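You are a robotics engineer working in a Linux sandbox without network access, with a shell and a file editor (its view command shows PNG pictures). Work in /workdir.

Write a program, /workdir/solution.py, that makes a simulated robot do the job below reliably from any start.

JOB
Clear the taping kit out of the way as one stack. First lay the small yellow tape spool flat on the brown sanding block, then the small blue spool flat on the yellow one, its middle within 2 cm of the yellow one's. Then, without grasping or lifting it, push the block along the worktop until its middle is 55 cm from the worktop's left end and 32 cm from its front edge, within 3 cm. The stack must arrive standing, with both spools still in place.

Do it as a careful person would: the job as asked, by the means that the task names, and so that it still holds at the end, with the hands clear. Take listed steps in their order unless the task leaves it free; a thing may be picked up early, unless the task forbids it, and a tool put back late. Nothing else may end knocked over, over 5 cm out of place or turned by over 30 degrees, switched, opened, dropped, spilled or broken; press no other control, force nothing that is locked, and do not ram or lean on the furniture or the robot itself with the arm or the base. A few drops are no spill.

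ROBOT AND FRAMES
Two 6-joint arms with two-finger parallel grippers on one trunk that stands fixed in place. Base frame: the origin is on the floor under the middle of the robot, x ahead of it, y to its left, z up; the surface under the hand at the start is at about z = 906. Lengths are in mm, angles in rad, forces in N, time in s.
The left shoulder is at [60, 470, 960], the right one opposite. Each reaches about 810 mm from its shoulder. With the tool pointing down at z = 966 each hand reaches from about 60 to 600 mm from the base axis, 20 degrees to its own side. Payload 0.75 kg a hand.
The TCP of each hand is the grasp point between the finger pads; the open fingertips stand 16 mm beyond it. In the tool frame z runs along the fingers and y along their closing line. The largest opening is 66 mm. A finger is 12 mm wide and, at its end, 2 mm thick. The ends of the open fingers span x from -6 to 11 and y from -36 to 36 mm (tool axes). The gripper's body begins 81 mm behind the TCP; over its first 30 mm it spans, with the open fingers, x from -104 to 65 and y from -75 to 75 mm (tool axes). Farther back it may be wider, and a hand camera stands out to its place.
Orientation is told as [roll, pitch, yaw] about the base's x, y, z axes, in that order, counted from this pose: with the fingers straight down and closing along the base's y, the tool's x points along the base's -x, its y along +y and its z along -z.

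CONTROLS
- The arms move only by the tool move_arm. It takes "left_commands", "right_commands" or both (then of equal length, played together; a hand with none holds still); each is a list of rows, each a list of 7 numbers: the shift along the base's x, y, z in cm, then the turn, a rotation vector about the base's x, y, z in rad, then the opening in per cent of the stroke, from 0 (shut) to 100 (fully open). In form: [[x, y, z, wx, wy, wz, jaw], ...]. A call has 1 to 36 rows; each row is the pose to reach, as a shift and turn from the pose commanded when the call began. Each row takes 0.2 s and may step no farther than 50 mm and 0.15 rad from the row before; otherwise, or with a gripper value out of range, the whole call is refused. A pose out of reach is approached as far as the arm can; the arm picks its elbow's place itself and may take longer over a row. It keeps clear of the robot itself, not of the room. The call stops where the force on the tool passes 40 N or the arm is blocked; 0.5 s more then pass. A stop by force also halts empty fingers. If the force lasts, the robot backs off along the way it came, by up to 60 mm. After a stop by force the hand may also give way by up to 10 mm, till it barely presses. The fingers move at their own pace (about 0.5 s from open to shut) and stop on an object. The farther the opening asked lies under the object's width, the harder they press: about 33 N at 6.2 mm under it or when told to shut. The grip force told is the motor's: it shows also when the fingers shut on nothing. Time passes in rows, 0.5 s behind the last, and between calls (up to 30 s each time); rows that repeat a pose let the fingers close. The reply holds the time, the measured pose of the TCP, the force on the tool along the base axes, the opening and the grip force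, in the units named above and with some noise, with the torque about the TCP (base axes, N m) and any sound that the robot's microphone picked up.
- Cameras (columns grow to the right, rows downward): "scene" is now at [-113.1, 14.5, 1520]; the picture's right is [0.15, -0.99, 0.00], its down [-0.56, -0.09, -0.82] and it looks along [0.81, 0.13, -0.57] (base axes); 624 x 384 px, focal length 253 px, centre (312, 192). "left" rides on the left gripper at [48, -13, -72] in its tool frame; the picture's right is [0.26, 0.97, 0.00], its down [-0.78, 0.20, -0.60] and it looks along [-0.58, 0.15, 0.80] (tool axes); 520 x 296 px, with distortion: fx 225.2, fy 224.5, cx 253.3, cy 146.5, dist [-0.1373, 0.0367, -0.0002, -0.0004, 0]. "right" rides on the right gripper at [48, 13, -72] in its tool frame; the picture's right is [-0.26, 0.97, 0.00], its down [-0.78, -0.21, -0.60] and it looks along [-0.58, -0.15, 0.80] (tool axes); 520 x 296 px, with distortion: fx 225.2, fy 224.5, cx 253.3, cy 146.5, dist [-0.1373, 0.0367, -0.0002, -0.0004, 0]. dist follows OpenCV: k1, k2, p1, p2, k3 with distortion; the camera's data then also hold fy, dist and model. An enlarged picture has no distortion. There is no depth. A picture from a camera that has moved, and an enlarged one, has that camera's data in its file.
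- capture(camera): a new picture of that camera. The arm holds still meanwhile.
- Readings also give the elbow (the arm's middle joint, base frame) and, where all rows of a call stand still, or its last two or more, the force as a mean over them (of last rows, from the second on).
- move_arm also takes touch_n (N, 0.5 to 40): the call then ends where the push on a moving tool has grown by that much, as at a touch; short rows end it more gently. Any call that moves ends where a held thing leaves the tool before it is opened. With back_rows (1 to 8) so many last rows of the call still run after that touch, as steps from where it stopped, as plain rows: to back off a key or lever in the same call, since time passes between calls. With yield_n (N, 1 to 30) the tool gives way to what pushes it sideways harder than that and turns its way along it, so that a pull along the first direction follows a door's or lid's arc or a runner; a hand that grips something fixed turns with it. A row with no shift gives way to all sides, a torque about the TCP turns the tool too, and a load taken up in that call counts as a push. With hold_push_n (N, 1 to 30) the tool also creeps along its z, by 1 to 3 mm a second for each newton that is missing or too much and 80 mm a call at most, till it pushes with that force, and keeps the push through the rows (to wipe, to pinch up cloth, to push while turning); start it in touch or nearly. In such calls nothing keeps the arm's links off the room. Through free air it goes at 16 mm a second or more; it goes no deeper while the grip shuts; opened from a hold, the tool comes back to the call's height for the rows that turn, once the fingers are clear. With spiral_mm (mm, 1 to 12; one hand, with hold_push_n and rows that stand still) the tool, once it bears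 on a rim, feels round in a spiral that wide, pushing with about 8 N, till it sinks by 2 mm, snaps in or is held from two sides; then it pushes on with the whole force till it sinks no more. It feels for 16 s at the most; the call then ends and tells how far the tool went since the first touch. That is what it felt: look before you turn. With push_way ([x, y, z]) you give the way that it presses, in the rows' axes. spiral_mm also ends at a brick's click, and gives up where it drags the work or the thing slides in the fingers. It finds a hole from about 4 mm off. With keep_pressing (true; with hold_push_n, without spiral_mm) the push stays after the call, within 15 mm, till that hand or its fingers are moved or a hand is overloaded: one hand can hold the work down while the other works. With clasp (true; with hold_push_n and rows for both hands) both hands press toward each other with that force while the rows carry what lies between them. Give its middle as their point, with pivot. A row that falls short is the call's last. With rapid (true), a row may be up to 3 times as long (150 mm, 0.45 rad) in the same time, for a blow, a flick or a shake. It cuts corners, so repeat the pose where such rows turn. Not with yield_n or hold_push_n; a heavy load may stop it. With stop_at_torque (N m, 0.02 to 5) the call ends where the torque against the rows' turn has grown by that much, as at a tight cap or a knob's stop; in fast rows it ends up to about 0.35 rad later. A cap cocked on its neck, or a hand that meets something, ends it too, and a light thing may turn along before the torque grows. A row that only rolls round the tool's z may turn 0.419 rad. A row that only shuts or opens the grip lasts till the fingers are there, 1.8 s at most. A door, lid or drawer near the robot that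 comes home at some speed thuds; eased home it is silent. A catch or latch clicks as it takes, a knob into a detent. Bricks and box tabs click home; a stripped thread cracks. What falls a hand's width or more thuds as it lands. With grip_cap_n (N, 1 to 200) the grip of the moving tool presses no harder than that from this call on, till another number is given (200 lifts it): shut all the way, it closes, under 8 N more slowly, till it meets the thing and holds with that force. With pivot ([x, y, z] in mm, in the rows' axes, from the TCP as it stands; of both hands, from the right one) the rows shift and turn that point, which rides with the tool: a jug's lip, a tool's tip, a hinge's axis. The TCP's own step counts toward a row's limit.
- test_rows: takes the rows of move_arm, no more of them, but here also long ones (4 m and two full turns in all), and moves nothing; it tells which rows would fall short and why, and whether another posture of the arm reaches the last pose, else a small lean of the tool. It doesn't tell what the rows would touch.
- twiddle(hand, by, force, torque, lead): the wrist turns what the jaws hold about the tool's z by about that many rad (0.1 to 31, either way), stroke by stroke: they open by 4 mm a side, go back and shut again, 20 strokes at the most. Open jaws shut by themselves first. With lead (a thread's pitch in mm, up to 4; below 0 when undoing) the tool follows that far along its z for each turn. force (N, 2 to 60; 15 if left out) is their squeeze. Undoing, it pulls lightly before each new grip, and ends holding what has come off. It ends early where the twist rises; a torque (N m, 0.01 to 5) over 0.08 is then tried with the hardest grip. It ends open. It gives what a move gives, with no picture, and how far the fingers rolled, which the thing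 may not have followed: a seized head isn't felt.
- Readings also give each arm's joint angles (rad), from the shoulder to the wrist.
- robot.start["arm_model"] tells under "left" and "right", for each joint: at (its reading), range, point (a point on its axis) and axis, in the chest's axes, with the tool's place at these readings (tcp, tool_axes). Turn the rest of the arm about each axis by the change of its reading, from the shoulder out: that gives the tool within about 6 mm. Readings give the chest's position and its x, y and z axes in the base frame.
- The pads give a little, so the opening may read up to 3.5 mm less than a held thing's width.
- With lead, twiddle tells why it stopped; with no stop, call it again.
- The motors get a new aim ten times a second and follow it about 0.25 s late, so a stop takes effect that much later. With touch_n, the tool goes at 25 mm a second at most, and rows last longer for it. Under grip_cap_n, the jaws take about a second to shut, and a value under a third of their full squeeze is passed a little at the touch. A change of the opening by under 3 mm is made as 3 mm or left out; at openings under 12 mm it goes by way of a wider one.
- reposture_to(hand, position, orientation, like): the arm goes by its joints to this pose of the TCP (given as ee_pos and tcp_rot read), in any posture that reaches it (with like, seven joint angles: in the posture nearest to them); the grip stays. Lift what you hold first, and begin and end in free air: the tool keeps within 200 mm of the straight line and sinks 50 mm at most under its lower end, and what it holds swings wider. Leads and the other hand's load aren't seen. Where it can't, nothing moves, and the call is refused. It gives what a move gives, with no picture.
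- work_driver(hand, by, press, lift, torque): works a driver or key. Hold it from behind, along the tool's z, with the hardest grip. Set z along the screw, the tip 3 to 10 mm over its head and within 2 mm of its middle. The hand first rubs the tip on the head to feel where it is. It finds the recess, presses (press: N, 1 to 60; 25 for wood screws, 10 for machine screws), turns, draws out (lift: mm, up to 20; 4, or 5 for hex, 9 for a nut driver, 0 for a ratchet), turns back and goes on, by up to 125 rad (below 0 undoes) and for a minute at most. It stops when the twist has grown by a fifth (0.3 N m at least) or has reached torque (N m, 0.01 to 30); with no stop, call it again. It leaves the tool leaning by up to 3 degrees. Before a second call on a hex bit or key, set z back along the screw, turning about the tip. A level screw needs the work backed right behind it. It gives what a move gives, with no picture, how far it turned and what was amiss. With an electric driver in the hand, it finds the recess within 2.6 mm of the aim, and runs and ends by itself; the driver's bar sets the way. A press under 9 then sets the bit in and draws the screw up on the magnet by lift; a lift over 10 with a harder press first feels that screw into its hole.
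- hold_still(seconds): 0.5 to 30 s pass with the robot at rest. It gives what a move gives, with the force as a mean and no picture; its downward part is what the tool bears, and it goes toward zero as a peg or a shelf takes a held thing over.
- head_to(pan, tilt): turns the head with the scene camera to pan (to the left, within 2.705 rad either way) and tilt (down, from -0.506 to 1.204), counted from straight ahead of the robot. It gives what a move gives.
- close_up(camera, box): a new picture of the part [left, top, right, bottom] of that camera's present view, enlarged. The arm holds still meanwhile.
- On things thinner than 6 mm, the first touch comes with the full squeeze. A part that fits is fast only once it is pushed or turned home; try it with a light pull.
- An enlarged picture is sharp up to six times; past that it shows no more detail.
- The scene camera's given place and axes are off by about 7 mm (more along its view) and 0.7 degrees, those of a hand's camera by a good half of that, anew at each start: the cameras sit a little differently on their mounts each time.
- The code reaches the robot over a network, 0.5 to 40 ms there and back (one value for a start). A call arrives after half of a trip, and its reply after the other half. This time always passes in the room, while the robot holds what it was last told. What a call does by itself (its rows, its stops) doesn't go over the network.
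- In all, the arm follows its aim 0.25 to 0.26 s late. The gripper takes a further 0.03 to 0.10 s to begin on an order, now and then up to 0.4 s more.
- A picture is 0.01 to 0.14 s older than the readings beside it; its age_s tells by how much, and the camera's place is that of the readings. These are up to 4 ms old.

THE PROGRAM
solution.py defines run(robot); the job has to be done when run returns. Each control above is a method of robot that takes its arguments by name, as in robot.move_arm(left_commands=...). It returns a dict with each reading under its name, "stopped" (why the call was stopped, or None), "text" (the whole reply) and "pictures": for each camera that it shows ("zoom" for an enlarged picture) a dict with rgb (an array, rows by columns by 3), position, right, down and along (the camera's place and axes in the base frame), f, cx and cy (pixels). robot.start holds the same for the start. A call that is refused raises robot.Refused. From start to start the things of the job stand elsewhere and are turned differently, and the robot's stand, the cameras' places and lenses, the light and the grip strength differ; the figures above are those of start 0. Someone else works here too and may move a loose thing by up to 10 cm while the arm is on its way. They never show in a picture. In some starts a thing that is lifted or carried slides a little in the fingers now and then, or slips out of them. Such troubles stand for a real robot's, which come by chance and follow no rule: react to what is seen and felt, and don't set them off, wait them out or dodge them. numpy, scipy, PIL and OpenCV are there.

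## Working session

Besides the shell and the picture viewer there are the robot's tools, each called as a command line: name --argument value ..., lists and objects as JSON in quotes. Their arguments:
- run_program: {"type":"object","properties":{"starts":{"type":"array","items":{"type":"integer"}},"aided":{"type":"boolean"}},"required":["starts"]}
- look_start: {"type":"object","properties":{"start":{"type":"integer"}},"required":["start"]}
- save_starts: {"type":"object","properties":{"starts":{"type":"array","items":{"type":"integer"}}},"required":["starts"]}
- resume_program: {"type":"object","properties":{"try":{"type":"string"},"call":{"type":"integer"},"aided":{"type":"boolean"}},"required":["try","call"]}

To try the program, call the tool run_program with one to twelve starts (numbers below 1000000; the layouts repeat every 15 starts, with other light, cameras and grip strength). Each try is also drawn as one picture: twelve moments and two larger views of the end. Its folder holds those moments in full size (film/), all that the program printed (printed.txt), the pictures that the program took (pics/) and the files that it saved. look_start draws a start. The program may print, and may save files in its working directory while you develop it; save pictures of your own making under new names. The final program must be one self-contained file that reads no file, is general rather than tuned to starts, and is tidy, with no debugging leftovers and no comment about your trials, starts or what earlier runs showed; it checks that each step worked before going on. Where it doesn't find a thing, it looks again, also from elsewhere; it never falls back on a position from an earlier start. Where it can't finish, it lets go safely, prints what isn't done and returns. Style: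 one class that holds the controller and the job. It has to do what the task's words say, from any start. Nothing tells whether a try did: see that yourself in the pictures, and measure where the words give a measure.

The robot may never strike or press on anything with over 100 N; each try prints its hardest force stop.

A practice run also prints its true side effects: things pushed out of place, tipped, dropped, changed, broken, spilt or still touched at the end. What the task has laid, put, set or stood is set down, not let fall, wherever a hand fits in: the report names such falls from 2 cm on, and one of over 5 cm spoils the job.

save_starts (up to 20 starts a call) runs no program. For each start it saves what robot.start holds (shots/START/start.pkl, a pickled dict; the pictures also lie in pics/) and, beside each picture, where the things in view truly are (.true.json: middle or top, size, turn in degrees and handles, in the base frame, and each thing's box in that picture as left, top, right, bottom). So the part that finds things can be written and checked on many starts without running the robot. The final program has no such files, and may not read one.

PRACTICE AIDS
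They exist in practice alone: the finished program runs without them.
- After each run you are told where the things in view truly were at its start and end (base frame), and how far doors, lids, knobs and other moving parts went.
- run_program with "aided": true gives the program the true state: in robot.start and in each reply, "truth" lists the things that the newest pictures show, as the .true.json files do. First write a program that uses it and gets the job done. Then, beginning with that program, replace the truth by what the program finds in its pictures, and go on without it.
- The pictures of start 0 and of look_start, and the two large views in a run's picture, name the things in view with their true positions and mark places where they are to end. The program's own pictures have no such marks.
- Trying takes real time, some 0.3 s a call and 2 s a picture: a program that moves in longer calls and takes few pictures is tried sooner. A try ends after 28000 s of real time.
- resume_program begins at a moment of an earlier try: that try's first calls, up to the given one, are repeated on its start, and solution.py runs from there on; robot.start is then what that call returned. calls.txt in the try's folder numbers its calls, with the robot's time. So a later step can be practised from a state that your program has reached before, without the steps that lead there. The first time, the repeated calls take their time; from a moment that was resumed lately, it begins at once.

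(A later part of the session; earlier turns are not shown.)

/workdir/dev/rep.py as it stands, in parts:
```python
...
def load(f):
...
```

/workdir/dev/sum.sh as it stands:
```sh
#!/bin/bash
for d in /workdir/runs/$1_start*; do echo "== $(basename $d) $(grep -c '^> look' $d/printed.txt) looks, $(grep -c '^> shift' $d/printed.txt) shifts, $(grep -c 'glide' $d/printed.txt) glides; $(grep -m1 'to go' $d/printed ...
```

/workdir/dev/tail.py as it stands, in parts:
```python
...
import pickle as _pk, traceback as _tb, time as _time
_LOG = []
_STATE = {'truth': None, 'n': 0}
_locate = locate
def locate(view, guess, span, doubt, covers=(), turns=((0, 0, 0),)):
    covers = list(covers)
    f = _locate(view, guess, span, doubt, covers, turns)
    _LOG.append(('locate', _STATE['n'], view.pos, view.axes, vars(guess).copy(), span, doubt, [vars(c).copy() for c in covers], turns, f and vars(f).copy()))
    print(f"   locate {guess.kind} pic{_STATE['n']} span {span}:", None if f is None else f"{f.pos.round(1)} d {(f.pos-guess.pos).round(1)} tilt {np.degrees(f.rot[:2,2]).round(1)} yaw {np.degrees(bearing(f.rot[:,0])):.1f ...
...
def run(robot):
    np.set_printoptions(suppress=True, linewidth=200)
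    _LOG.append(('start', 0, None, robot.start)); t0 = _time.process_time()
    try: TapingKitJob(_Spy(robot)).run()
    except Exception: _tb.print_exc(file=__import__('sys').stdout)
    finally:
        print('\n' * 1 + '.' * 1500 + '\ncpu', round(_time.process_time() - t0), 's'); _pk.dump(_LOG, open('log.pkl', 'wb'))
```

run_program --starts '[0,3,4,5,6,7]' --aided true

```text
start 0: the program ran to its end; ended at 189 s after 137 calls; force stops 0; side effects: none; picture: runs/009_start0/film.png
truly, at the start (base frame, mm): thread seal tape spool middle [371.0, -124.0, 913.0], turned -45.0 degrees; sanding block middle [450.0, 150.0, 921.0], turned -90.0 degrees; thread seal tape spool middle [533.0, 278.0, 913.0], turned 135.0 degrees; microfibre cloth middle [488.0, -261.0, 922.0], its own corners [[532.0, -189.0, 909.0], [570.0, -284.0, 913.0], [506.0, -381.0, 922.0], [478.0, -215.0, 931.0]], 43% lying open; far left unit top drawer middle [516.0, 391.0, 759.0], slid to 0.0 (shut 0.0, open 420.0)
truly, at the end (base frame, mm): thread seal tape spool middle [591.0, 159.0, 943.0], turned 3.0 degrees; sanding block middle [595.0, 158.0, 921.0], turned -84.0 degrees; thread seal tape spool middle [591.0, 159.0, 958.0], turned 122.0 degrees; microfibre cloth middle [488.0, -261.0, 922.0], its own corners [[532.0, -189.0, 909.0], [570.0, -284.0, 913.0], [506.0, -381.0, 922.0], [478.0, -215.0, 931.0]], 43% lying open
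truly, parts that move: far left unit top drawer slides from 0 (shut) to 420 (open) mm: 0 at the start, 0 to 0 on the way, 0 at the end; inner left unit top drawer slides from 0 (shut) to 420 (open) mm: 0 at the start, 0 to 0 on the way, 0 at the end; inner left unit second drawer slides from 0 (shut) to 420 (open) mm: 0 at the start, 0 to 0 on the way, 0 at the end; far left unit second drawer slides from 0 (shut) to 420 (open) mm: 0 at the start, 0 to 0 on the way, 0 at the end
, 158.0, 921.0], 0, -84.0), ('thread', [591.0, 159.0, 958.0], 0, '')]
     glide 130 left to [529.5 165.1 943.6] len 36 err [ 0.3  0.8 -3. ] rot 0.7 F 21 open 0.0
     glide 131 left to [515.8 170.8 998.3] len 59 err [-0.  -0.5 -0.4] rot 0.5 F 10 open 65.5
   locate block pic132 span 24: [593.6 163.2 933.7] d [-1.5 -1.7  0.5] tilt [-0.   0.1] yaw 95.7 q 1.00
     glide 133 left to [ 230.  470. 1120.] len 432 err [ 0.3 -1.2  6.2] rot 1.0 F 9 open 65.5
> look call 133 t 188.6
   locate blue pic135 span 36: [596.8 166.3 962.2] d [-40.8  -7.3  31.2] tilt [ 0.4 -0.1] yaw 17.5 q 1.00
   locate tape pic136 span 17: [591.8 165.  950.6] d [-1.3 -0.6  0.1] tilt [ 0. -0.] yaw 0.0 q 1.00
   locate block pic137 span 22: [594.1 163.9 936.4] d [11.7  0.9  5.4] tilt [ 0.3 -0. ] yaw 96.4 q 1.00
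   things {'blue': [593.1, 165.6, 965.0], 'yellow': [591.9, 165.1, 950.5], 'block': [594.7, 164.0, 936.0]} to go [ 3.9 -2.1]
Done: the stack stands 548 mm from the left end and 316 mm from the front.

............................................................................................................................................................................................................................................................................................................................................................................................................................................................................................................................................................................................................................................................................................................................................................................................................................................................................................................................................................................................................................................................................................................................................................................................................................................................................................................................................................................................................................................................................................................................................................
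cpu 12 s

start 3: the program ran to its end; ended at 148 s after 109 calls; force stops 0; side effects: none; picture: runs/009_start3/film.png
truly, at the start (base frame, mm): thread seal tape spool middle [334.0, 7.0, 913.0], turned -92.0 degrees; sanding block middle [450.0, 100.0, 921.0], turned -90.0 degrees; thread seal tape spool middle [477.0, 246.0, 913.0], turned 138.0 degrees; microfibre cloth middle [488.0, -311.0, 922.0], its own corners [[532.0, -239.0, 909.0], [570.0, -334.0, 913.0], [506.0, -431.0, 922.0], [478.0, -265.0, 931.0]], 43% lying open; far left unit top drawer middle [516.0, 341.0, 759.0], slid to 0.0 (shut 0.0, open 420.0)
truly, at the end (base frame, mm): thread seal tape spool middle [596.0, 105.0, 943.0], turned -74.0 degrees; sanding block middle [600.0, 105.0, 921.0], turned -87.0 degrees; thread seal tape spool middle [597.0, 105.0, 958.0], turned 125.0 degrees; microfibre cloth middle [488.0, -311.0, 922.0], its own corners [[532.0, -239.0, 909.0], [570.0, -334.0, 913.0], [506.0, -431.0, 922.0], [478.0, -265.0, 931.0]], 43% lying open
truly, parts that move: far left unit top drawer slides from 0 (shut) to 420 (open) mm: 0 at the start, 0 to 0 on the way, 0 at the end; inner left unit top drawer slides from 0 (shut) to 420 (open) mm: 0 at the start, 0 to 0 on the way, 0 at the end; far left unit second drawer slides from 0 (shut) to 420 (open) mm: 0 at the start, 0 to 0 on the way, 0 at the end
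[561.3 103.2 920.7] len 47 err [-0.2 -1.1 -0.2] rot 0.1 F 27 open 0.0
     glide 102 left to [534.  106.2 946.3] len 38 err [-0.1 -1.3 -2.5] rot 0.4 F 26 open 0.0
     glide 103 left to [ 520.6  112.5 1000.9] len 59 err [-0.7  0.7  0.3] rot 0.2 F 10 open 66.0
   locate block pic104 span 24: [599.7 103.8 935.6] d [ 0.1  0.3 -0.3] tilt [ 0.  -0.1] yaw 93.3 q 1.00
     glide 105 left to [ 230.  470. 1120.] len 475 err [ 1.1 -0.9  6.7] rot 1.2 F 9 open 66.0
> look call 105 t 148.1
   locate blue pic107 span 36: [608.9 101.9 964.7] d [-45.1  -4.9  33.7] tilt [ 0.1 -0.1] yaw 110.2 q 1.00
   locate tape pic108 span 17: [607.  102.4 950.1] d [-1.5  0.6 -0.4] tilt [0. 0.] yaw -0.0 q 1.00
   locate block pic109 span 22: [607.4 101.6 937.4] d [10.6  0.2  6.4] tilt [0.3 0. ] yaw 93.2 q 1.00
   things {'blue': [608.4, 101.8, 965.0], 'yellow': [606.5, 102.3, 950.5], 'block': [609.3, 101.8, 936.0]} to go [-1.8  0.1]
Done: the stack stands 550 mm from the left end and 322 mm from the front.

.................................................................................................................................................................................................................................................................................................................................................................................................................................................................................................................................................................................................................................................................................................................................................................................................................................................................................................................................................................................................................................................................................................................................................................................................................................................................................................................................................................................................................................................................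...........................................................................................
cpu 5 s

start 4: the program ran to its end; ended at 140 s after 106 calls; force stops 0; side effects: none; picture: runs/009_start4/film.png
truly, at the start (base frame, mm): thread seal tape spool middle [466.0, 16.0, 913.0], turned -140.0 degrees; sanding block middle [500.0, 150.0, 921.0], turned -90.0 degrees; thread seal tape spool middle [477.0, 332.0, 913.0], turned -114.0 degrees; microfibre cloth middle [538.0, -261.0, 922.0], its own corners [[582.0, -189.0, 909.0], [620.0, -284.0, 913.0], [556.0, -381.0, 922.0], [528.0, -215.0, 931.0]], 43% lying open
truly, at the end (base frame, mm): thread seal tape spool middle [646.0, 155.0, 943.0], turned -128.0 degrees; sanding block middle [649.0, 154.0, 921.0], turned -90.0 degrees; thread seal tape spool middle [647.0, 156.0, 958.0], turned -134.0 degrees; microfibre cloth middle [538.0, -261.0, 922.0], its own corners [[582.0, -189.0, 909.0], [620.0, -284.0, 913.0], [556.0, -381.0, 922.0], [528.0, -215.0, 931.0]], 43% lying open
truly, parts that move: far left unit top drawer slides from 0 (shut) to 420 (open) mm: 0 at the start, 0 to 0 on the way, 0 at the end; inner left unit top drawer slides from 0 (shut) to 420 (open) mm: 0 at the start, 0 to 0 on the way, 0 at the end; far left unit second drawer slides from 0 (shut) to 420 (open) mm: 0 at the start, 0 to 0 on the way, 0 at the end
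.0, 154.0, 921.0], 0, -90.0), ('thread', [647.0, 156.0, 958.0], 0, '')]
     glide 99 left to [579.5 148.7 952.6] len 37 err [ 0.8  0.1 -3.7] rot 0.7 F 25 open 0.0
     glide 100 left to [ 566.1  155.1 1007.3] len 60 err [ 1.3 -0.5  0.9] rot 0.5 F 10 open 65.7
   locate block pic101 span 24: [647.3 146.7 942.1] d [ 2.2  3.4 -0.1] tilt [ 0.  -0.1] yaw 90.3 q 0.99
     glide 102 left to [ 230.  470. 1120.] len 475 err [-1.2 -0.1  7.5] rot 1.2 F 8 open 65.7
> look call 102 t 139.6
   locate blue pic104 span 36: [661.8 159.4 962.6] d [-43.4  -7.1  31.6] tilt [ 0.2 -0. ] yaw 88.3 q 1.00
   locate tape pic105 span 17: [656.5 157.6 950.4] d [-1.8 -1.3 -0.1] tilt [0. 0.] yaw -0.0 q 1.00
   locate block pic106 span 22: [657.2 156.2 936.2] d [12.8  1.8  5.2] tilt [0.1 0.1] yaw 89.8 q 1.00
   things {'blue': [658.3, 158.9, 965.0], 'yellow': [656.4, 157.6, 950.5], 'block': [657.4, 156.2, 936.0]} to go [-1.4  1.8]
Done: the stack stands 552 mm from the left end and 321 mm from the front.

.................................................................................................................................................................................................................................................................................................................................................................................................................................................................................................................................................................................................................................................................................................................................................................................................................................................................................................................................................................................................................................................................................................................................................................................................................................................................................................................................................................................................................................................................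...........................................................................................
cpu 5 s

start 5: the program ran to its end; ended at 198 s after 145 calls; force stops 0; side effects: none; picture: runs/009_start5/film.png
truly, at the start (base frame, mm): thread seal tape spool middle [351.0, -162.0, 913.0], turned -1.0 degrees; sanding block middle [400.0, 100.0, 921.0], turned -90.0 degrees; thread seal tape spool middle [362.0, 288.0, 913.0], turned 120.0 degrees; microfibre cloth middle [438.0, -311.0, 922.0], its own corners [[482.0, -239.0, 909.0], [520.0, -334.0, 913.0], [456.0, -431.0, 922.0], [428.0, -265.0, 931.0]], 43% lying open; far left unit top drawer middle [466.0, 341.0, 759.0], slid to 0.0 (shut 0.0, open 420.0)
truly, at the end (base frame, mm): thread seal tape spool middle [551.0, 107.0, 943.0], turned 37.0 degrees; sanding block middle [553.0, 106.0, 921.0], turned -83.0 degrees; thread seal tape spool middle [553.0, 107.0, 958.0], turned 110.0 degrees; microfibre cloth middle [438.0, -311.0, 922.0], its own corners [[482.0, -239.0, 909.0], [520.0, -334.0, 913.0], [456.0, -431.0, 922.0], [428.0, -265.0, 931.0]], 43% lying open
truly, parts that move: far left unit top drawer slides from 0 (shut) to 420 (open) mm: 0 at the start, 0 to 0 on the way, 0 at the end; inner left unit top drawer slides from 0 (shut) to 420 (open) mm: 0 at the start, 0 to 0 on the way, 0 at the end; inner left unit second drawer slides from 0 (shut) to 420 (open) mm: 0 at the start, 0 to 0 on the way, 0 at the end; far left unit second drawer slides from 0 (shut) to 420 (open) mm: 0 at the start, 0 to 0 on the way, 0 at the end
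 to [514.4 106.1 920.7] len 42 err [-0.4 -2.9  2. ] rot 0.2 F 19 open 0.0
     glide 138 left to [487.  108.2 946.3] len 36 err [ 0.2  0.8 -2.3] rot 0.1 F 20 open 0.0
     glide 139 left to [ 473.3  113.9 1000.9] len 59 err [ 0.8 -2.6  2.4] rot 0.6 F 9 open 66.0
   locate block pic140 span 24: [554.3 106.2 935.8] d [ 1.6  0.  -0. ] tilt [ 0. -0.] yaw 96.9 q 1.00
     glide 141 left to [ 230.  470. 1120.] len 449 err [-0.6  0.5  4.8] rot 1.2 F 9 open 66.0
> look call 141 t 197.8
   locate blue pic143 span 36: [558.  108.8 964.2] d [-41.2  -4.6  33.2] tilt [ 0.2 -0.1] yaw 112.6 q 1.00
   locate tape pic144 span 17: [555.4 108.9 949.7] d [-1.5  0.2 -0.8] tilt [ 0. -0.] yaw 0.0 q 1.00
   locate block pic145 span 22: [553.  108.1 937.7] d [9.5 0.7 6.7] tilt [0.4 0.1] yaw 97.0 q 1.00
   things {'blue': [556.9, 108.7, 965.0], 'yellow': [554.4, 108.8, 950.5], 'block': [555.0, 108.3, 936.0]} to go [-4.9 -0.6]
Done: the stack stands 549 mm from the left end and 325 mm from the front.

..................................................................................................................................................................................................................................................................................................................................................................................................................................................................................................................................................................................................................................................................................................................................................................................................................................................................................................................................................................................................................................................................................................................................................................................................................................................................................................................................................................................................................................................................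..........................................................................................
cpu 14 s

start 6: the program ran to its end; ended at 130 s after 103 calls; force stops 0; side effects: none; picture: runs/009_start6/film.png
truly, at the start (base frame, mm): thread seal tape spool middle [495.0, 53.0, 913.0], turned -103.0 degrees; sanding block middle [450.0, 200.0, 921.0], turned -90.0 degrees; thread seal tape spool middle [367.0, 346.0, 913.0], turned -140.0 degrees; microfibre cloth middle [488.0, -211.0, 922.0], its own corners [[532.0, -139.0, 909.0], [570.0, -234.0, 913.0], [506.0, -331.0, 922.0], [478.0, -165.0, 931.0]], 43% lying open
truly, at the end (base frame, mm): thread seal tape spool middle [602.0, 205.0, 943.0], turned -92.0 degrees; sanding block middle [604.0, 204.0, 921.0], turned -87.0 degrees; thread seal tape spool middle [603.0, 205.0, 958.0], turned -151.0 degrees; microfibre cloth middle [488.0, -211.0, 922.0], its own corners [[532.0, -139.0, 909.0], [570.0, -234.0, 913.0], [506.0, -331.0, 922.0], [478.0, -165.0, 931.0]], 43% lying open
truly, parts that move: inner left unit top drawer slides from 0 (shut) to 420 (open) mm: 0 at the start, 0 to 0 on the way, 0 at the end; far left unit top drawer slides from 0 (shut) to 420 (open) mm: 0 at the start, 0 to 0 on the way, 0 at the end; far left unit second drawer slides from 0 (shut) to 420 (open) mm: 0 at the start, 0 to 0 on the way, 0 at the end
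 left to [568.6 202.6 917.1] len 42 err [-0.9 -0.9  0.1] rot 0.3 F 19 open 0.0
     glide 96 left to [541.5 206.6 942.7] len 37 err [ 0.  -0.1 -2.2] rot 0.3 F 15 open 0.0
     glide 97 left to [528.2 213.2 997.3] len 59 err [ 0.9 -1.1  1. ] rot 0.3 F 8 open 65.9
   locate block pic98 span 24: [607.8 204.9 931.5] d [ 1.  -4.2 -0.7] tilt [ 0.2 -0. ] yaw 92.3 q 0.98
     glide 99 left to [ 230.  470. 1120.] len 413 err [-0.5 -0.7  5.5] rot 0.9 F 9 open 65.9
> look call 99 t 130.1
   locate blue pic101 span 36: [612.4 204.2 964.1] d [-45.7 -10.6  33.1] tilt [ 0.1 -0.1] yaw 117.7 q 0.99
   locate tape pic102 span 17: [609.4 203.2 950.6] d [-1.8 -0.8  0.1] tilt [0. 0.] yaw -0.0 q 1.00
   locate block pic103 span 22: [608.7 202.2 937. ] d [11.6  1.6  6. ] tilt [0.2 0.1] yaw 92.6 q 1.00
   things {'blue': [611.2, 203.9, 965.0], 'yellow': [609.6, 203.2, 950.5], 'block': [610.1, 202.6, 936.0]} to go [-6.8  2.2]
Done: the stack stands 552 mm from the left end and 327 mm from the front.

.................................................................................................................................................................................................................................................................................................................................................................................................................................................................................................................................................................................................................................................................................................................................................................................................................................................................................................................................................................................................................................................................................................................................................................................................................................................................................................................................................................................................................................................................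...........................................................................................
cpu 5 s

start 7: the program ran to its end; ended at 143 s after 104 calls; force stops 0; side effects: none; picture: runs/009_start7/film.png
truly, at the start (base frame, mm): thread seal tape spool middle [299.0, -142.0, 913.0], turned 27.0 degrees; sanding block middle [400.0, -100.0, 921.0], turned -90.0 degrees; thread seal tape spool middle [297.0, 102.0, 913.0], turned 126.0 degrees; far left unit top drawer middle [466.0, 141.0, 759.0], slid to 0.0 (shut 0.0, open 420.0); microfibre cloth middle [438.0, -511.0, 922.0], its own corners [[482.0, -439.0, 909.0], [520.0, -534.0, 913.0], [456.0, -631.0, 922.0], [428.0, -465.0, 931.0]], 43% lying open
truly, at the end (base frame, mm): thread seal tape spool middle [540.0, -103.0, 943.0], turned 20.0 degrees; sanding block middle [544.0, -102.0, 921.0], turned -90.0 degrees; thread seal tape spool middle [540.0, -104.0, 958.0], turned 105.0 degrees; microfibre cloth middle [438.0, -511.0, 922.0], its own corners [[482.0, -439.0, 909.0], [520.0, -534.0, 913.0], [456.0, -631.0, 922.0], [428.0, -465.0, 931.0]], 43% lying open; inner left unit top drawer middle [457.0, -535.0, 759.0], slid to 0.0 (shut 0.0, open 420.0)
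truly, parts that move: far left unit top drawer slides from 0 (shut) to 420 (open) mm: 0 at the start, 0 to 0 on the way, 0 at the end; inner left unit top drawer slides from 0 (shut) to 420 (open) mm: 0 at the start, 0 to 0 on the way, 0 at the end; far left unit second drawer slides from 0 (shut) to 420 (open) mm: 0 at the start, 0 to 0 on the way, 0 at the end
-93.  923.9] len 51 err [-1.6  1.1 -0.4] rot 0.3 F 20 open 0.0
     glide 97 right to [475.  -96.4 949.5] len 37 err [ 1.4 -0.9 -3.2] rot 0.5 F 21 open 0.0
     glide 98 right to [ 461.6 -102.9 1004.1] len 60 err [-0.7  1.   1.2] rot 0.3 F 9 open 65.6
   locate block pic99 span 24: [539.8 -95.4 939.7] d [ -0.8 -10.5   0.7] tilt [-0.1  0.1] yaw 89.8 q 0.96
     glide 100 right to [ 230. -470. 1120.] len 449 err [0.6 1.2 6. ] rot 1.0 F 9 open 65.6
> look call 100 t 142.9
   locate blue pic102 span 36: [ 545.9 -100.6  964.5] d [-41.3   5.6  33.5] tilt [ 0.3 -0.2] yaw 92.6 q 0.99
   locate tape pic103 span 17: [ 544.3 -100.2  951. ] d [-1.   0.3  0.5] tilt [ 0. -0.] yaw 0.0 q 1.00
   locate block pic104 span 22: [547.3 -99.  936.2] d [12.1 -1.2  5.2] tilt [ 0.1 -0.2] yaw 90.1 q 1.00
   things {'blue': [545.3, -100.6, 965.0], 'yellow': [544.9, -100.3, 950.5], 'block': [547.5, -99.0, 936.0]} to go [4.7 8.5]
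Done: the stack stands 559 mm from the left end and 315 mm from the front.

............................................................................................................................................................................................................................................................................................................................................................................................................................................................................................................................................................................................................................................................................................................................................................................................................................................................................................................................................................................................................................................................................................................................................................................................................................................................................................................................................................................................................................................................................................................................................................
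cpu 5 s
```

```bash
cd /workdir && dev/sum.sh 009 && python - <<'E'
t=open('dev/tail.py').read()
t=t.replace("_LOG = []\n","""_LOG = []
_DBG = []
_print = print
def print(*a, file=None):
    s = ' '.join(str(x) for x in a); _DBG.append(s)
    if s.startswith(('Trouble', 'Done', 'Not done', 'Traceback', '   STOPPED')): _print(s[:600])
""")
t=t.replace("_tb.print_exc(file=__import__('sys').stdout)","print(_tb.format_exc())")
t=t.replace("""print('\\n' * 1 + '.' * 1500 + '\\ncpu', round(_time.process_time() - t0), 's');""","""print('cpu', round(_time.process_time() - t0), 's'); open('debug.txt', 'w').write('\\n'.join(_DBG) + '\\n');""")
open('dev/tail.py','w').write(t)
E
tail -8 dev/tail.py; sed -i 's/printed.txt/debug.txt/g' dev/sum.sh; cat dev/main.py dev/tail.py > solution.py && python -c "import solution"
```

```text
== 009_start0 5 looks, 1 shifts, 75 glides; to go [148.9   6.8]
Done: the stack stands 548 mm from the left end and 316 mm from the front.
== 009_start3 4 looks, 0 shifts, 60 glides; to go [149.    4.7]
Done: the stack stands 550 mm from the left end and 322 mm from the front.
== 009_start4 4 looks, 0 shifts, 58 glides; to go [148.3   5.1]
Done: the stack stands 552 mm from the left end and 321 mm from the front.
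== 009_start5 5 looks, 1 shifts, 83 glides; to go [148.9   5.9]
Done: the stack stands 549 mm from the left end and 325 mm from the front.
== 009_start6 4 looks, 0 shifts, 56 glides; to go [148.4   5.8]
Done: the stack stands 552 mm from the left end and 327 mm from the front.
== 009_start7 4 looks, 0 shifts, 57 glides; to go [149.3   6.2]
Done: the stack stands 559 mm from the left end and 315 mm from the front.
TapingKitJob.glide = _g
def run(robot):
    np.set_printoptions(suppress=True, linewidth=200)
    _LOG.append(('start', 0, None, robot.start)); t0 = _time.process_time()
    try: TapingKitJob(_Spy(robot)).run()
    except Exception: print(_tb.format_exc())
    finally:
        print('cpu', round(_time.process_time() - t0), 's'); open('debug.txt', 'w').write('\n'.join(_DBG) + '\n'); _pk.dump(_LOG, open('log.pkl', 'wb'))
```

run_program --starts '[10,11,12,13,14,15,16,17,18,19]' --aided true

```text
start 10: the program ran to its end; ended at 178 s after 129 calls; force stops 0; side effects: none; picture: runs/010_start10/film.png
truly, at the start (base frame, mm): thread seal tape spool middle [461.0, -113.0, 913.0], turned -152.0 degrees; sanding block middle [400.0, 100.0, 921.0], turned -90.0 degrees; thread seal tape spool middle [281.0, 158.0, 913.0], turned -149.0 degrees; far left unit top drawer middle [466.0, 341.0, 759.0], slid to 0.0 (shut 0.0, open 420.0); microfibre cloth middle [438.0, -311.0, 922.0], its own corners [[482.0, -239.0, 909.0], [520.0, -334.0, 913.0], [456.0, -431.0, 922.0], [428.0, -265.0, 931.0]], 43% lying open; tool box lid middle [658.0, -950.0, 1073.0], turned to -0.0 degrees (shut 0.0, open 105.0); tool box middle [660.0, -950.0, 967.0], turned -90.0 degrees
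truly, at the end (base frame, mm): thread seal tape spool middle [541.0, 102.0, 943.0], turned -128.0 degrees; sanding block middle [545.0, 101.0, 921.0], turned -89.0 degrees; thread seal tape spool middle [543.0, 102.0, 958.0], turned -147.0 degrees; microfibre cloth middle [438.0, -311.0, 922.0], its own corners [[482.0, -239.0, 909.0], [520.0, -334.0, 913.0], [456.0, -431.0, 922.0], [428.0, -265.0, 931.0]], 43% lying open
truly, parts that move: far left unit top drawer slides from 0 (shut) to 420 (open) mm: 0 at the start, 0 to 0 on the way, 0 at the end; tool box lid turns from 0 (shut) to 105 (open) degrees: -0 at the start, -0 to -0 on the way, -0 at the end; inner left unit top drawer slides from 0 (shut) to 420 (open) mm: 0 at the start, 0 to 0 on the way, 0 at the end; inner left unit second drawer slides from 0 (shut) to 420 (open) mm: 0 at the start, 0 to 0 on the way, 0 at the end; far left unit second drawer slides from 0 (shut) to 420 (open) mm: 0 at the start, 0 to 0 on the way, 0 at the end
Done: the stack stands 555 mm from the left end and 316 mm from the front.

start 11: the program ran to its end; ended at 147 s after 109 calls; force stops 0; side effects: none; picture: runs/010_start11/film.png
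truly, at the start (base frame, mm): thread seal tape spool middle [408.0, -74.0, 913.0], turned 17.0 degrees; sanding block middle [500.0, 150.0, 921.0], turned -90.0 degrees; thread seal tape spool middle [401.0, 173.0, 913.0], turned 157.0 degrees; microfibre cloth middle [538.0, -261.0, 922.0], its own corners [[582.0, -189.0, 909.0], [620.0, -284.0, 913.0], [556.0, -381.0, 922.0], [528.0, -215.0, 931.0]], 43% lying open; far left unit top drawer middle [566.0, 391.0, 759.0], slid to 0.0 (shut 0.0, open 420.0)
truly, at the end (base frame, mm): thread seal tape spool middle [644.0, 160.0, 943.0], turned 42.0 degrees; sanding block middle [646.0, 159.0, 921.0], turned -85.0 degrees; thread seal tape spool middle [646.0, 162.0, 958.0], turned 162.0 degrees; microfibre cloth middle [538.0, -261.0, 922.0], its own corners [[582.0, -189.0, 909.0], [620.0, -284.0, 913.0], [556.0, -381.0, 922.0], [528.0, -215.0, 931.0]], 43% lying open
truly, parts that move: far left unit top drawer slides from 0 (shut) to 420 (open) mm: 0 at the start, 0 to 0 on the way, 0 at the end; inner left unit top drawer slides from 0 (shut) to 420 (open) mm: 0 at the start, 0 to 0 on the way, 0 at the end; far left unit second drawer slides from 0 (shut) to 420 (open) mm: 0 at the start, 0 to 0 on the way, 0 at the end
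Done: the stack stands 547 mm from the left end and 318 mm from the front.

start 12: the program ran to its end; ended at 235 s after 170 calls; force stops 0; side effects: none; picture: runs/010_start12/film.png
truly, at the start (base frame, mm): thread seal tape spool middle [425.0, -99.0, 913.0], turned -98.0 degrees; sanding block middle [450.0, 150.0, 921.0], turned -90.0 degrees; thread seal tape spool middle [382.0, 338.0, 913.0], turned 154.0 degrees; microfibre cloth middle [488.0, -261.0, 922.0], its own corners [[532.0, -189.0, 909.0], [570.0, -284.0, 913.0], [506.0, -381.0, 922.0], [478.0, -215.0, 931.0]], 43% lying open; far left unit top drawer middle [516.0, 391.0, 759.0], slid to 0.0 (shut 0.0, open 420.0)
truly, at the end (base frame, mm): thread seal tape spool middle [601.0, 156.0, 943.0], turned -107.0 degrees; sanding block middle [605.0, 156.0, 921.0], turned -89.0 degrees; thread seal tape spool middle [603.0, 157.0, 958.0], turned 136.0 degrees; microfibre cloth middle [488.0, -261.0, 922.0], its own corners [[532.0, -189.0, 909.0], [570.0, -284.0, 913.0], [506.0, -381.0, 922.0], [478.0, -215.0, 931.0]], 43% lying open
truly, parts that move: far left unit top drawer slides from 0 (shut) to 420 (open) mm: 0 at the start, 0 to 0 on the way, 0 at the end; inner left unit top drawer slides from 0 (shut) to 420 (open) mm: 0 at the start, 0 to 0 on the way, 0 at the end; inner left unit second drawer slides from 0 (shut) to 420 (open) mm: 0 at the start, 0 to 0 on the way, 0 at the end; far left unit second drawer slides from 0 (shut) to 420 (open) mm: 0 at the start, 0 to 0 on the way, 0 at the end
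Trouble: the hand does not see the block thing where it was.
Done: the stack stands 549 mm from the left end and 327 mm from the front.

start 13: the program ran to its end; ended at 181 s after 135 calls; force stops 0; side effects: none; picture: runs/010_start13/film.png
truly, at the start (base frame, mm): thread seal tape spool middle [496.0, -47.0, 913.0], turned -28.0 degrees; sanding block middle [450.0, 150.0, 921.0], turned -90.0 degrees; thread seal tape spool middle [465.0, 420.0, 913.0], turned -24.0 degrees; microfibre cloth middle [488.0, -261.0, 922.0], its own corners [[532.0, -189.0, 909.0], [570.0, -284.0, 913.0], [506.0, -381.0, 922.0], [478.0, -215.0, 931.0]], 43% lying open; far left unit top drawer middle [516.0, 391.0, 759.0], slid to 0.0 (shut 0.0, open 420.0)
truly, at the end (base frame, mm): thread seal tape spool middle [601.0, 156.0, 943.0], turned -3.0 degrees; sanding block middle [603.0, 157.0, 921.0], turned -89.0 degrees; thread seal tape spool middle [604.0, 155.0, 958.0], turned -56.0 degrees; microfibre cloth middle [488.0, -261.0, 922.0], its own corners [[532.0, -189.0, 909.0], [570.0, -284.0, 913.0], [506.0, -381.0, 922.0], [478.0, -215.0, 931.0]], 43% lying open
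truly, parts that move: far left unit top drawer slides from 0 (shut) to 420 (open) mm: 0 at the start, 0 to 0 on the way, 0 at the end; inner left unit top drawer slides from 0 (shut) to 420 (open) mm: 0 at the start, 0 to 0 on the way, 0 at the end; inner left unit second drawer slides from 0 (shut) to 420 (open) mm: 0 at the start, 0 to 0 on the way, 0 at the end; far left unit second drawer slides from 0 (shut) to 420 (open) mm: 0 at the start, 0 to 0 on the way, 0 at the end
Done: the stack stands 548 mm from the left end and 325 mm from the front.

start 14: the program ran to its end; ended at 171 s after 126 calls; force stops 0; side effects: none; picture: runs/010_start14/film.png
truly, at the start (base frame, mm): thread seal tape spool middle [394.0, -106.0, 913.0], turned 142.0 degrees; sanding block middle [400.0, 150.0, 921.0], turned -90.0 degrees; thread seal tape spool middle [397.0, 431.0, 913.0], turned 35.0 degrees; microfibre cloth middle [438.0, -261.0, 922.0], its own corners [[482.0, -189.0, 909.0], [520.0, -284.0, 913.0], [456.0, -381.0, 922.0], [428.0, -215.0, 931.0]], 43% lying open; tool box left catch middle [542.0, -788.0, 1028.0], turned to 0.0 degrees (shut 0.0, open 100.0); far left unit top drawer middle [466.0, 391.0, 759.0], slid to 0.0 (shut 0.0, open 420.0)
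truly, at the end (base frame, mm): thread seal tape spool middle [552.0, 156.0, 943.0], turned 166.0 degrees; sanding block middle [555.0, 155.0, 921.0], turned -88.0 degrees; thread seal tape spool middle [554.0, 157.0, 958.0], turned 1.0 degrees; microfibre cloth middle [438.0, -261.0, 922.0], its own corners [[482.0, -189.0, 909.0], [520.0, -284.0, 913.0], [456.0, -381.0, 922.0], [428.0, -215.0, 931.0]], 43% lying open; far left unit top drawer middle [466.0, 391.0, 759.0], slid to 0.0 (shut 0.0, open 420.0)
truly, parts that move: tool box left catch turns from 0 (shut) to 100 (open) degrees: 0 at the start, 0 to 0 on the way, 0 at the end; far left unit top drawer slides from 0 (shut) to 420 (open) mm: 0 at the start, 0 to 0 on the way, 0 at the end; inner left unit top drawer slides from 0 (shut) to 420 (open) mm: 0 at the start, 0 to 0 on the way, 0 at the end; inner left unit second drawer slides from 0 (shut) to 420 (open) mm: 0 at the start, 0 to 0 on the way, 0 at the end; far left unit second drawer slides from 0 (shut) to 420 (open) mm: 0 at the start, 0 to 0 on the way, 0 at the end
Done: the stack stands 552 mm from the left end and 327 mm from the front.

start 15: the program ran to its end; ended at 176 s after 127 calls; force stops 0; side effects: none; picture: runs/010_start15/film.png
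truly, at the start (base frame, mm): thread seal tape spool middle [371.0, -124.0, 913.0], turned -45.0 degrees; sanding block middle [450.0, 150.0, 921.0], turned -90.0 degrees; thread seal tape spool middle [533.0, 278.0, 913.0], turned 135.0 degrees; microfibre cloth middle [488.0, -261.0, 922.0], its own corners [[532.0, -189.0, 909.0], [570.0, -284.0, 913.0], [506.0, -381.0, 922.0], [478.0, -215.0, 931.0]], 43% lying open; far left unit top drawer middle [516.0, 391.0, 759.0], slid to 0.0 (shut 0.0, open 420.0)
truly, at the end (base frame, mm): thread seal tape spool middle [594.0, 160.0, 943.0], turned -2.0 degrees; sanding block middle [598.0, 160.0, 921.0], turned -80.0 degrees; thread seal tape spool middle [593.0, 159.0, 958.0], turned 125.0 degrees; microfibre cloth middle [488.0, -261.0, 922.0], its own corners [[532.0, -189.0, 909.0], [570.0, -284.0, 913.0], [506.0, -381.0, 922.0], [478.0, -215.0, 931.0]], 43% lying open
truly, parts that move: far left unit top drawer slides from 0 (shut) to 420 (open) mm: 0 at the start, 0 to 0 on the way, 0 at the end; inner left unit top drawer slides from 0 (shut) to 420 (open) mm: 0 at the start, 0 to 0 on the way, 0 at the end; inner left unit second drawer slides from 0 (shut) to 420 (open) mm: 0 at the start, 0 to 0 on the way, 0 at the end; far left unit second drawer slides from 0 (shut) to 420 (open) mm: 0 at the start, 0 to 0 on the way, 0 at the end
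Done: the stack stands 545 mm from the left end and 320 mm from the front.

start 16: the program ran to its end; ended at 173 s after 127 calls; force stops 0; side effects: none; picture: runs/010_start16/film.png
truly, at the start (base frame, mm): thread seal tape spool middle [305.0, -216.0, 913.0], turned 35.0 degrees; sanding block middle [400.0, -100.0, 921.0], turned -90.0 degrees; thread seal tape spool middle [402.0, 110.0, 913.0], turned -60.0 degrees; microfibre cloth middle [438.0, -511.0, 922.0], its own corners [[482.0, -439.0, 909.0], [520.0, -534.0, 913.0], [456.0, -631.0, 922.0], [428.0, -465.0, 931.0]], 43% lying open; far left unit top drawer middle [466.0, 141.0, 759.0], slid to 0.0 (shut 0.0, open 420.0); inner left unit top drawer middle [457.0, -535.0, 759.0], slid to 0.0 (shut 0.0, open 420.0)
truly, at the end (base frame, mm): thread seal tape spool middle [544.0, -103.0, 943.0], turned 34.0 degrees; sanding block middle [547.0, -103.0, 921.0], turned -92.0 degrees; thread seal tape spool middle [545.0, -104.0, 958.0], turned -82.0 degrees; microfibre cloth middle [438.0, -511.0, 922.0], its own corners [[482.0, -439.0, 909.0], [520.0, -534.0, 913.0], [456.0, -631.0, 922.0], [428.0, -465.0, 931.0]], 43% lying open; inner left unit top drawer middle [457.0, -535.0, 759.0], slid to 0.0 (shut 0.0, open 420.0)
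truly, parts that move: far left unit top drawer slides from 0 (shut) to 420 (open) mm: 0 at the start, 0 to 0 on the way, 0 at the end; inner left unit top drawer slides from 0 (shut) to 420 (open) mm: 0 at the start, 0 to 0 on the way, 0 at the end; far left unit second drawer slides from 0 (shut) to 420 (open) mm: 0 at the start, 0 to 0 on the way, 0 at the end
Done: the stack stands 560 mm from the left end and 318 mm from the front.

start 17: the program ran to its end; ended at 140 s after 108 calls; force stops 0; side effects: none; picture: runs/010_start17/film.png
truly, at the start (base frame, mm): thread seal tape spool middle [383.0, 19.0, 913.0], turned -144.0 degrees; sanding block middle [450.0, 150.0, 921.0], turned -90.0 degrees; thread seal tape spool middle [406.0, 365.0, 913.0], turned -14.0 degrees; microfibre cloth middle [488.0, -261.0, 922.0], its own corners [[532.0, -189.0, 909.0], [570.0, -284.0, 913.0], [506.0, -381.0, 922.0], [478.0, -215.0, 931.0]], 43% lying open; far left unit top drawer middle [516.0, 391.0, 759.0], slid to 0.0 (shut 0.0, open 420.0)
truly, at the end (base frame, mm): thread seal tape spool middle [592.0, 159.0, 943.0], turned -118.0 degrees; sanding block middle [596.0, 158.0, 921.0], turned -88.0 degrees; thread seal tape spool middle [591.0, 159.0, 958.0], turned -34.0 degrees; microfibre cloth middle [488.0, -261.0, 922.0], its own corners [[532.0, -189.0, 909.0], [570.0, -284.0, 913.0], [506.0, -381.0, 922.0], [478.0, -215.0, 931.0]], 43% lying open
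truly, parts that move: far left unit top drawer slides from 0 (shut) to 420 (open) mm: 0 at the start, 0 to 0 on the way, 0 at the end; inner left unit top drawer slides from 0 (shut) to 420 (open) mm: 0 at the start, 0 to 0 on the way, 0 at the end; far left unit second drawer slides from 0 (shut) to 420 (open) mm: 0 at the start, 0 to 0 on the way, 0 at the end
Done: the stack stands 548 mm from the left end and 317 mm from the front.

start 18: the program ran to its end; ended at 143 s after 104 calls; force stops 0; side effects: none; picture: runs/010_start18/film.png
truly, at the start (base frame, mm): thread seal tape spool middle [334.0, 7.0, 913.0], turned -92.0 degrees; sanding block middle [450.0, 100.0, 921.0], turned -90.0 degrees; thread seal tape spool middle [477.0, 246.0, 913.0], turned 138.0 degrees; microfibre cloth middle [488.0, -311.0, 922.0], its own corners [[532.0, -239.0, 909.0], [570.0, -334.0, 913.0], [506.0, -431.0, 922.0], [478.0, -265.0, 931.0]], 43% lying open
truly, at the end (base frame, mm): thread seal tape spool middle [599.0, 104.0, 943.0], turned -74.0 degrees; sanding block middle [600.0, 104.0, 921.0], turned -88.0 degrees; thread seal tape spool middle [599.0, 104.0, 958.0], turned 125.0 degrees; microfibre cloth middle [488.0, -311.0, 922.0], its own corners [[532.0, -239.0, 909.0], [570.0, -334.0, 913.0], [506.0, -431.0, 922.0], [478.0, -265.0, 931.0]], 43% lying open
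truly, parts that move: far left unit top drawer slides from 0 (shut) to 420 (open) mm: 0 at the start, 0 to 0 on the way, 0 at the end; inner left unit top drawer slides from 0 (shut) to 420 (open) mm: 0 at the start, 0 to 0 on the way, 0 at the end; far left unit second drawer slides from 0 (shut) to 420 (open) mm: 0 at the start, 0 to 0 on the way, 0 at the end
Done: the stack stands 551 mm from the left end and 323 mm from the front.

start 19: the program ran to its end; ended at 135 s after 103 calls; force stops 0; side effects: none; picture: runs/010_start19/film.png
truly, at the start (base frame, mm): thread seal tape spool middle [466.0, 16.0, 913.0], turned -140.0 degrees; sanding block middle [500.0, 150.0, 921.0], turned -90.0 degrees; thread seal tape spool middle [477.0, 332.0, 913.0], turned -114.0 degrees; microfibre cloth middle [538.0, -261.0, 922.0], its own corners [[582.0, -189.0, 909.0], [620.0, -284.0, 913.0], [556.0, -381.0, 922.0], [528.0, -215.0, 931.0]], 43% lying open; far left unit top drawer middle [566.0, 391.0, 759.0], slid to 0.0 (shut 0.0, open 420.0)
truly, at the end (base frame, mm): thread seal tape spool middle [648.0, 150.0, 943.0], turned -128.0 degrees; sanding block middle [649.0, 150.0, 921.0], turned -90.0 degrees; thread seal tape spool middle [650.0, 151.0, 958.0], turned -133.0 degrees; microfibre cloth middle [538.0, -261.0, 922.0], its own corners [[582.0, -189.0, 909.0], [620.0, -284.0, 913.0], [556.0, -381.0, 922.0], [528.0, -215.0, 931.0]], 43% lying open
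truly, parts that move: far left unit top drawer slides from 0 (shut) to 420 (open) mm: 0 at the start, 0 to 0 on the way, 0 at the end; inner left unit top drawer slides from 0 (shut) to 420 (open) mm: 0 at the start, 0 to 0 on the way, 0 at the end; far left unit second drawer slides from 0 (shut) to 420 (open) mm: 0 at the start, 0 to 0 on the way, 0 at the end
Done: the stack stands 556 mm from the left end and 321 mm from the front.
```

```bash
cd /workdir; dev/sum.sh 010; grep -n -B22 -A12 Trouble runs/010_start12/debug.txt | cut -c1-190
```

```text
== 010_start10 5 looks, 1 shifts, 69 glides; to go [149.2   6.4]
Done: the stack stands 555 mm from the left end and 316 mm from the front.
== 010_start11 4 looks, 0 shifts, 61 glides; to go [148.4   6.4]
Done: the stack stands 547 mm from the left end and 318 mm from the front.
== 010_start12 6 looks, 1 shifts, 96 glides; to go [148.7   3.6]
   locate block pic60 span 12: None
Trouble: the hand does not see the block thing where it was.
Done: the stack stands 549 mm from the left end and 327 mm from the front.
== 010_start13 5 looks, 1 shifts, 76 glides; to go [148.7   4.7]
Done: the stack stands 548 mm from the left end and 325 mm from the front.
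== 010_start14 5 looks, 1 shifts, 67 glides; to go [148.7   5.9]
Done: the stack stands 552 mm from the left end and 327 mm from the front.
== 010_start15 5 looks, 1 shifts, 67 glides; to go [148.3   5.1]
Done: the stack stands 545 mm from the left end and 320 mm from the front.
== 010_start16 5 looks, 1 shifts, 67 glides; to go [149.2   5.7]
Done: the stack stands 560 mm from the left end and 318 mm from the front.
== 010_start17 4 looks, 0 shifts, 60 glides; to go [149.    6.8]
Done: the stack stands 548 mm from the left end and 317 mm from the front.
== 010_start18 4 looks, 0 shifts, 57 glides; to go [148.4   4.9]
Done: the stack stands 551 mm from the left end and 323 mm from the front.
== 010_start19 4 looks, 0 shifts, 56 glides; to go [148.6   7.5]
Done: the stack stands 556 mm from the left end and 321 mm from the front.
61-   locate yellow pic49 span 6: [411.2 -57.8 918.1] d [-0.9  0.2  0.4] tilt [-0.3  0.3] yaw 51.7 q 0.94
62-      truth 50 [('thread', [413.0, -56.0, 914.0], 0, ''), ('sandin', [450.0, 150.0, 921.0], 0, -90.0), ('thread', [382.0, 338.0, 913.0], 0, '')]
63-      truth 51 [('thread', [410.0, -53.0, 929.0], 1, ''), ('sandin', [450.0, 150.0, 921.0], 0, -90.0), ('thread', [382.0, 338.0, 913.0], 0, '')]
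64-     glide 51 left to [410.9 -57.9 933.4] len 18 err [-0.5  0.6 -1.7] rot 0.5 F 11 open 53.0
65-   locate yellow pic52 span 8: [410.3 -55.4 934. ] d [-0.6  1.2 -0.1] tilt [ 0.5 -0.6] yaw 51.7 q 0.83
66-> lay_on call 52 t 68.1 left block yaw -39 pitch 0.52
67-      truth 53 [('thread', [408.0, -55.0, 956.0], 1, ''), ('sandin', [450.0, 150.0, 921.0], 0, -90.0), ('thread', [382.0, 338.0, 913.0], 0, '')]
68-     glide 53 left to [410.5 -57.3 958.9] len 27 err [-2.5 -0.9 -0.5] rot 0.8 F 10 open 53.0
69-      truth 54 [('thread', [370.0, 219.0, 958.0], 0, ''), ('sandin', [450.0, 150.0, 921.0], 0, -90.0), ('thread', [382.0, 338.0, 913.0], 0, '')]
70-     glide 54 left to [369.8 213.4 958.7] len 274 err [2.4 1.8 3. ] rot 0.5 F 16 open 53.0
71-      truth 55 [('thread', [367.0, 216.0, 950.0], 0, ''), ('sandin', [450.0, 150.0, 921.0], 0, -90.0), ('thread', [382.0, 338.0, 913.0], 0, '')]
72-     glide 55 left to [369.8 213.4 955.7] len 7 err [-0.8 -0.6 -2. ] rot 0.5 F 4 open 53.0
73-   locate yellow pic56 span 8: [367.7 214.7 956.2] d [-0.4  0.3  0.5] tilt [0.6 0.4] yaw 68.8 q 0.81
74-   locate block pic56 span 36: [471.7 127.2 925. ] d [ 21.1 -21.1  -8.6] tilt [-0.2 -0.1] yaw 90.4 q 0.85
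75-      truth 57 [('thread', [388.0, 198.0, 948.0], 1, ''), ('sandin', [450.0, 150.0, 921.0], 0, -90.0), ('thread', [382.0, 338.0, 913.0], 0, '')]
76-     glide 57 left to [391.2 192.  949.5] len 31 err [-1.3  2.5  1.5] rot 0.3 F 13 open 53.0
77-      truth 58 [('thread', [474.0, 130.0, 944.0], 0, ''), ('sandin', [450.0, 150.0, 921.0], 0, -90.0), ('thread', [382.0, 338.0, 913.0], 0, '')]
78-     glide 58 left to [472.9 126.  947.5] len 108 err [ 3.2 -0.6 -0.4] rot 0.1 F 19 open 52.8
79-      truth 59 [('thread', [471.0, 129.0, 944.0], 1, ''), ('sandin', [450.0, 150.0, 921.0], 0, -90.0), ('thread', [382.0, 338.0, 913.0], 0, '')]
80-     glide 59 left to [472.9 126.  947.5] len 3 err [-0.1 -1.3  0.2] rot 0.3 F 21 open 52.8
81-   locate yellow pic60 span 8: [470.9 127.  949.5] d [-0.5  0.2 -0.6] tilt [-0.3  0.1] yaw 68.3 q 0.72
82-   locate block pic60 span 12: None
83:Trouble: the hand does not see the block thing where it was.
84-> put_aside call 60 t 81.2 left
85-      truth 62 [('thread', [470.0, 128.0, 953.0], 1, ''), ('sandin', [450.0, 150.0, 921.0], 0, -90.0), ('thread', [382.0, 338.0, 913.0], 0, '')]
86-     glide 62 left to [472.5 124.6 957.5] len 10 err [-0.5 -1.3 -1.1] rot 0.2 F 10 open 52.8
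87-> lay_down call 62 t 83.4 left worktop yaw -76 pitch 0.52
88-      truth 63 [('thread', [373.0, -46.0, 956.0], 1, ''), ('sandin', [450.0, 150.0, 921.0], 0, -90.0), ('thread', [382.0, 338.0, 913.0], 0, '')]
89-     glide 63 left to [372.5 -52.  956.3] len 201 err [-0.1  1.3  1.1] rot 0.5 F 26 open 52.8
90-   locate yellow pic64 span 8: [372.3 -47.7 959.3] d [ 0.1 -0.2 -0.1] tilt [0.1 0.2] yaw 31.1 q 0.86
91-      truth 65 [('thread', [373.0, -46.0, 917.0], 1, ''), ('sandin', [450.0, 150.0, 921.0], 0, -90.0), ('thread', [382.0, 338.0, 913.0], 0, '')]
92-     glide 65 left to [372.4 -51.8 919.1] len 38 err [-1.   0.6 -0.7] rot 0.1 F 9 open 52.8
93-      truth 66 [('thread', [374.0, -49.0, 913.0], 0, ''), ('sandin', [450.0, 150.0, 921.0], 0, -90.0), ('thread', [382.0, 338.0, 913.0], 0, '')]
94-     glide 66 left to [372.4 -51.8 905.1] len 13 err [ 0.3 -2.5  9.5] rot 0.9 F 15 open 52.8
95-> let_go call 66 t 90.5 left
```

```bash
cd /workdir/dev && cat > stats.py <<'E'
import sys,glob,pickle,numpy as np,collections
np.set_printoptions(precision=1,suppress=True,linewidth=200)
Q=collections.defaultdict(list); G=[]; S=[]
for f in sorted(sum([glob.glob(f'../runs/{p}_start*/log.pkl') for p in sys.argv[1:]],[])):
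    L=pickle.load(open(f,'rb')); name=f.split('/')[2]; cam={e[1]:e[2]['camera'] for e in L if e[0] in('capture','close_up')}
    F=0
    for e in L:
        if e[0]=='locate': Q[(cam[e[1]]=='scene',e[4]['kind'],e[5])].append((e[9]['quality'] if e[9] else 0,name,e[1]))
        if e[0]=='move_arm': F=max(F,*[np.linalg.norm(e[3][s+'_wrist_force']) for s in('left','right')])
        if e[0]=='glide': G.append((name,)+e[1:])
    lk=[e for e in L if e[0]=='look'][0]; tr=[e[3]['truth'] for e in L if e[0]=='capture' and 'truth' in e[3]]
    if tr:
        sp=[np.array(t['centre']) for t in tr[0] if 'spool' in t['name']]
        if len(sp)==2 and len(lk[2])==3: S.append(np.linalg.norm((lk[2]['blue']['pos']-lk[2]['yellow']['pos'])[:2])/np.linalg.norm(sp[0]-sp[1]))
    print(name,'maxF',round(F),end='; ')
print()
for k,v in sorted(Q.items()): v.sort(); print(k,len(v),'median %.2f'%np.median([a[0] for a in v]),[(round(float(a[0]),2),a[1],a[2]) for a in v[:4]])
print('scale',np.round(np.array(S)*100-100,1),np.mean(S) if S else '')
pickle.dump(G,open('/tmp/G.pkl','wb'))
E
python stats.py 009 010
```

```text
009_start0 maxF 27; 009_start3 maxF 27; 009_start4 maxF 26; 009_start5 maxF 24; 009_start6 maxF 22; 009_start7 maxF 21; 010_start10 maxF 28; 010_start11 maxF 28; 010_start12 maxF 29; 010_start13 maxF 29; 010_start14 maxF 27; 010_start15 maxF 26; 010_start16 maxF 28; 010_start17 maxF 22; 010_start18 maxF 27; 010_start19 maxF 25; 
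(False, 'block', 8) 34 median 0.98 [(0.85, '010_start12', 97), (0.86, '010_start18', 34), (0.86, '009_start4', 37), (0.89, '009_start6', 32)]
(False, 'block', 12) 44 median 0.97 [(0.0, '010_start12', 60), (0.91, '009_start0', 64), (0.91, '010_start19', 34), (0.92, '010_start12', 95)]
(False, 'block', 24) 64 median 1.00 [(0.96, '009_start7', 99), (0.97, '009_start7', 93), (0.98, '009_start6', 98), (0.98, '009_start6', 92)]
(False, 'block', 36) 17 median 1.00 [(0.82, '009_start4', 30), (0.85, '010_start12', 56), (0.86, '010_start15', 51), (0.96, '009_start7', 28)]
(False, 'block', 40) 16 median 0.99 [(0.93, '010_start16', 96), (0.95, '010_start10', 97), (0.95, '010_start15', 96), (0.96, '009_start0', 106)]
(False, 'blue', 6) 17 median 0.99 [(0.93, '009_start3', 51), (0.98, '009_start7', 49), (0.98, '009_start0', 82), (0.98, '010_start12', 117)]
(False, 'blue', 8) 89 median 0.98 [(0.76, '009_start3', 58), (0.8, '009_start7', 56), (0.89, '009_start3', 64), (0.9, '009_start3', 61)]
(False, 'blue', 14) 17 median 0.98 [(0.95, '010_start12', 109), (0.96, '010_start10', 71), (0.96, '009_start6', 44), (0.96, '010_start16', 44)]
(False, 'blue', 42) 17 median 0.95 [(0.91, '010_start15', 68), (0.92, '009_start6', 42), (0.93, '010_start12', 107), (0.94, '010_start16', 42)]
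(False, 'fingers', 15) 24 median 1.00 [(0.82, '009_start7', 14), (0.89, '009_start5', 40), (0.98, '009_start6', 14), (0.98, '010_start13', 14)]
(False, 'yellow', 6) 24 median 0.98 [(0.72, '010_start13', 24), (0.87, '010_start11', 26), (0.94, '010_start12', 49), (0.95, '010_start14', 20)]
(False, 'yellow', 8) 114 median 0.95 [(0.61, '010_start13', 27), (0.7, '010_start13', 30), (0.71, '009_start6', 30), (0.71, '010_start12', 95)]
(False, 'yellow', 14) 24 median 0.98 [(0.95, '009_start0', 17), (0.95, '010_start10', 16), (0.96, '010_start12', 16), (0.96, '009_start7', 16)]
(False, 'yellow', 36) 16 median 0.83 [(0.74, '010_start12', 124), (0.76, '009_start4', 60), (0.78, '010_start15', 81), (0.79, '009_start6', 56)]
(False, 'yellow', 42) 24 median 0.96 [(0.87, '010_start15', 14), (0.9, '010_start13', 14), (0.91, '009_start5', 14), (0.93, '009_start0', 14)]
(True, 'block', 22) 105 median 1.00 [(0.99, '010_start16', 127), (0.99, '010_start16', 64), (0.99, '010_start16', 12), (0.99, '010_start17', 8)]
(True, 'blue', 36) 73 median 1.00 [(0.9, '010_start19', 101), (0.95, '010_start12', 168), (0.98, '010_start19', 70), (0.99, '010_start12', 103)]
(True, 'tape', 17) 32 median 1.00 [(1.0, '009_start0', 103), (1.0, '009_start0', 136), (1.0, '009_start3', 75), (1.0, '009_start3', 108)]
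(True, 'yellow', 36) 41 median 1.00 [(0.97, '010_start16', 63), (0.97, '010_start13', 72), (0.98, '010_start11', 47), (0.99, '009_start7', 11)]
scale [0.4 0.4 0.5 0.5 0.6 0.5 0.4 0.5 0.6 0.4 0.6 0.6 0.6 0.5 0.4 0.6] 1.0049087483156405
```

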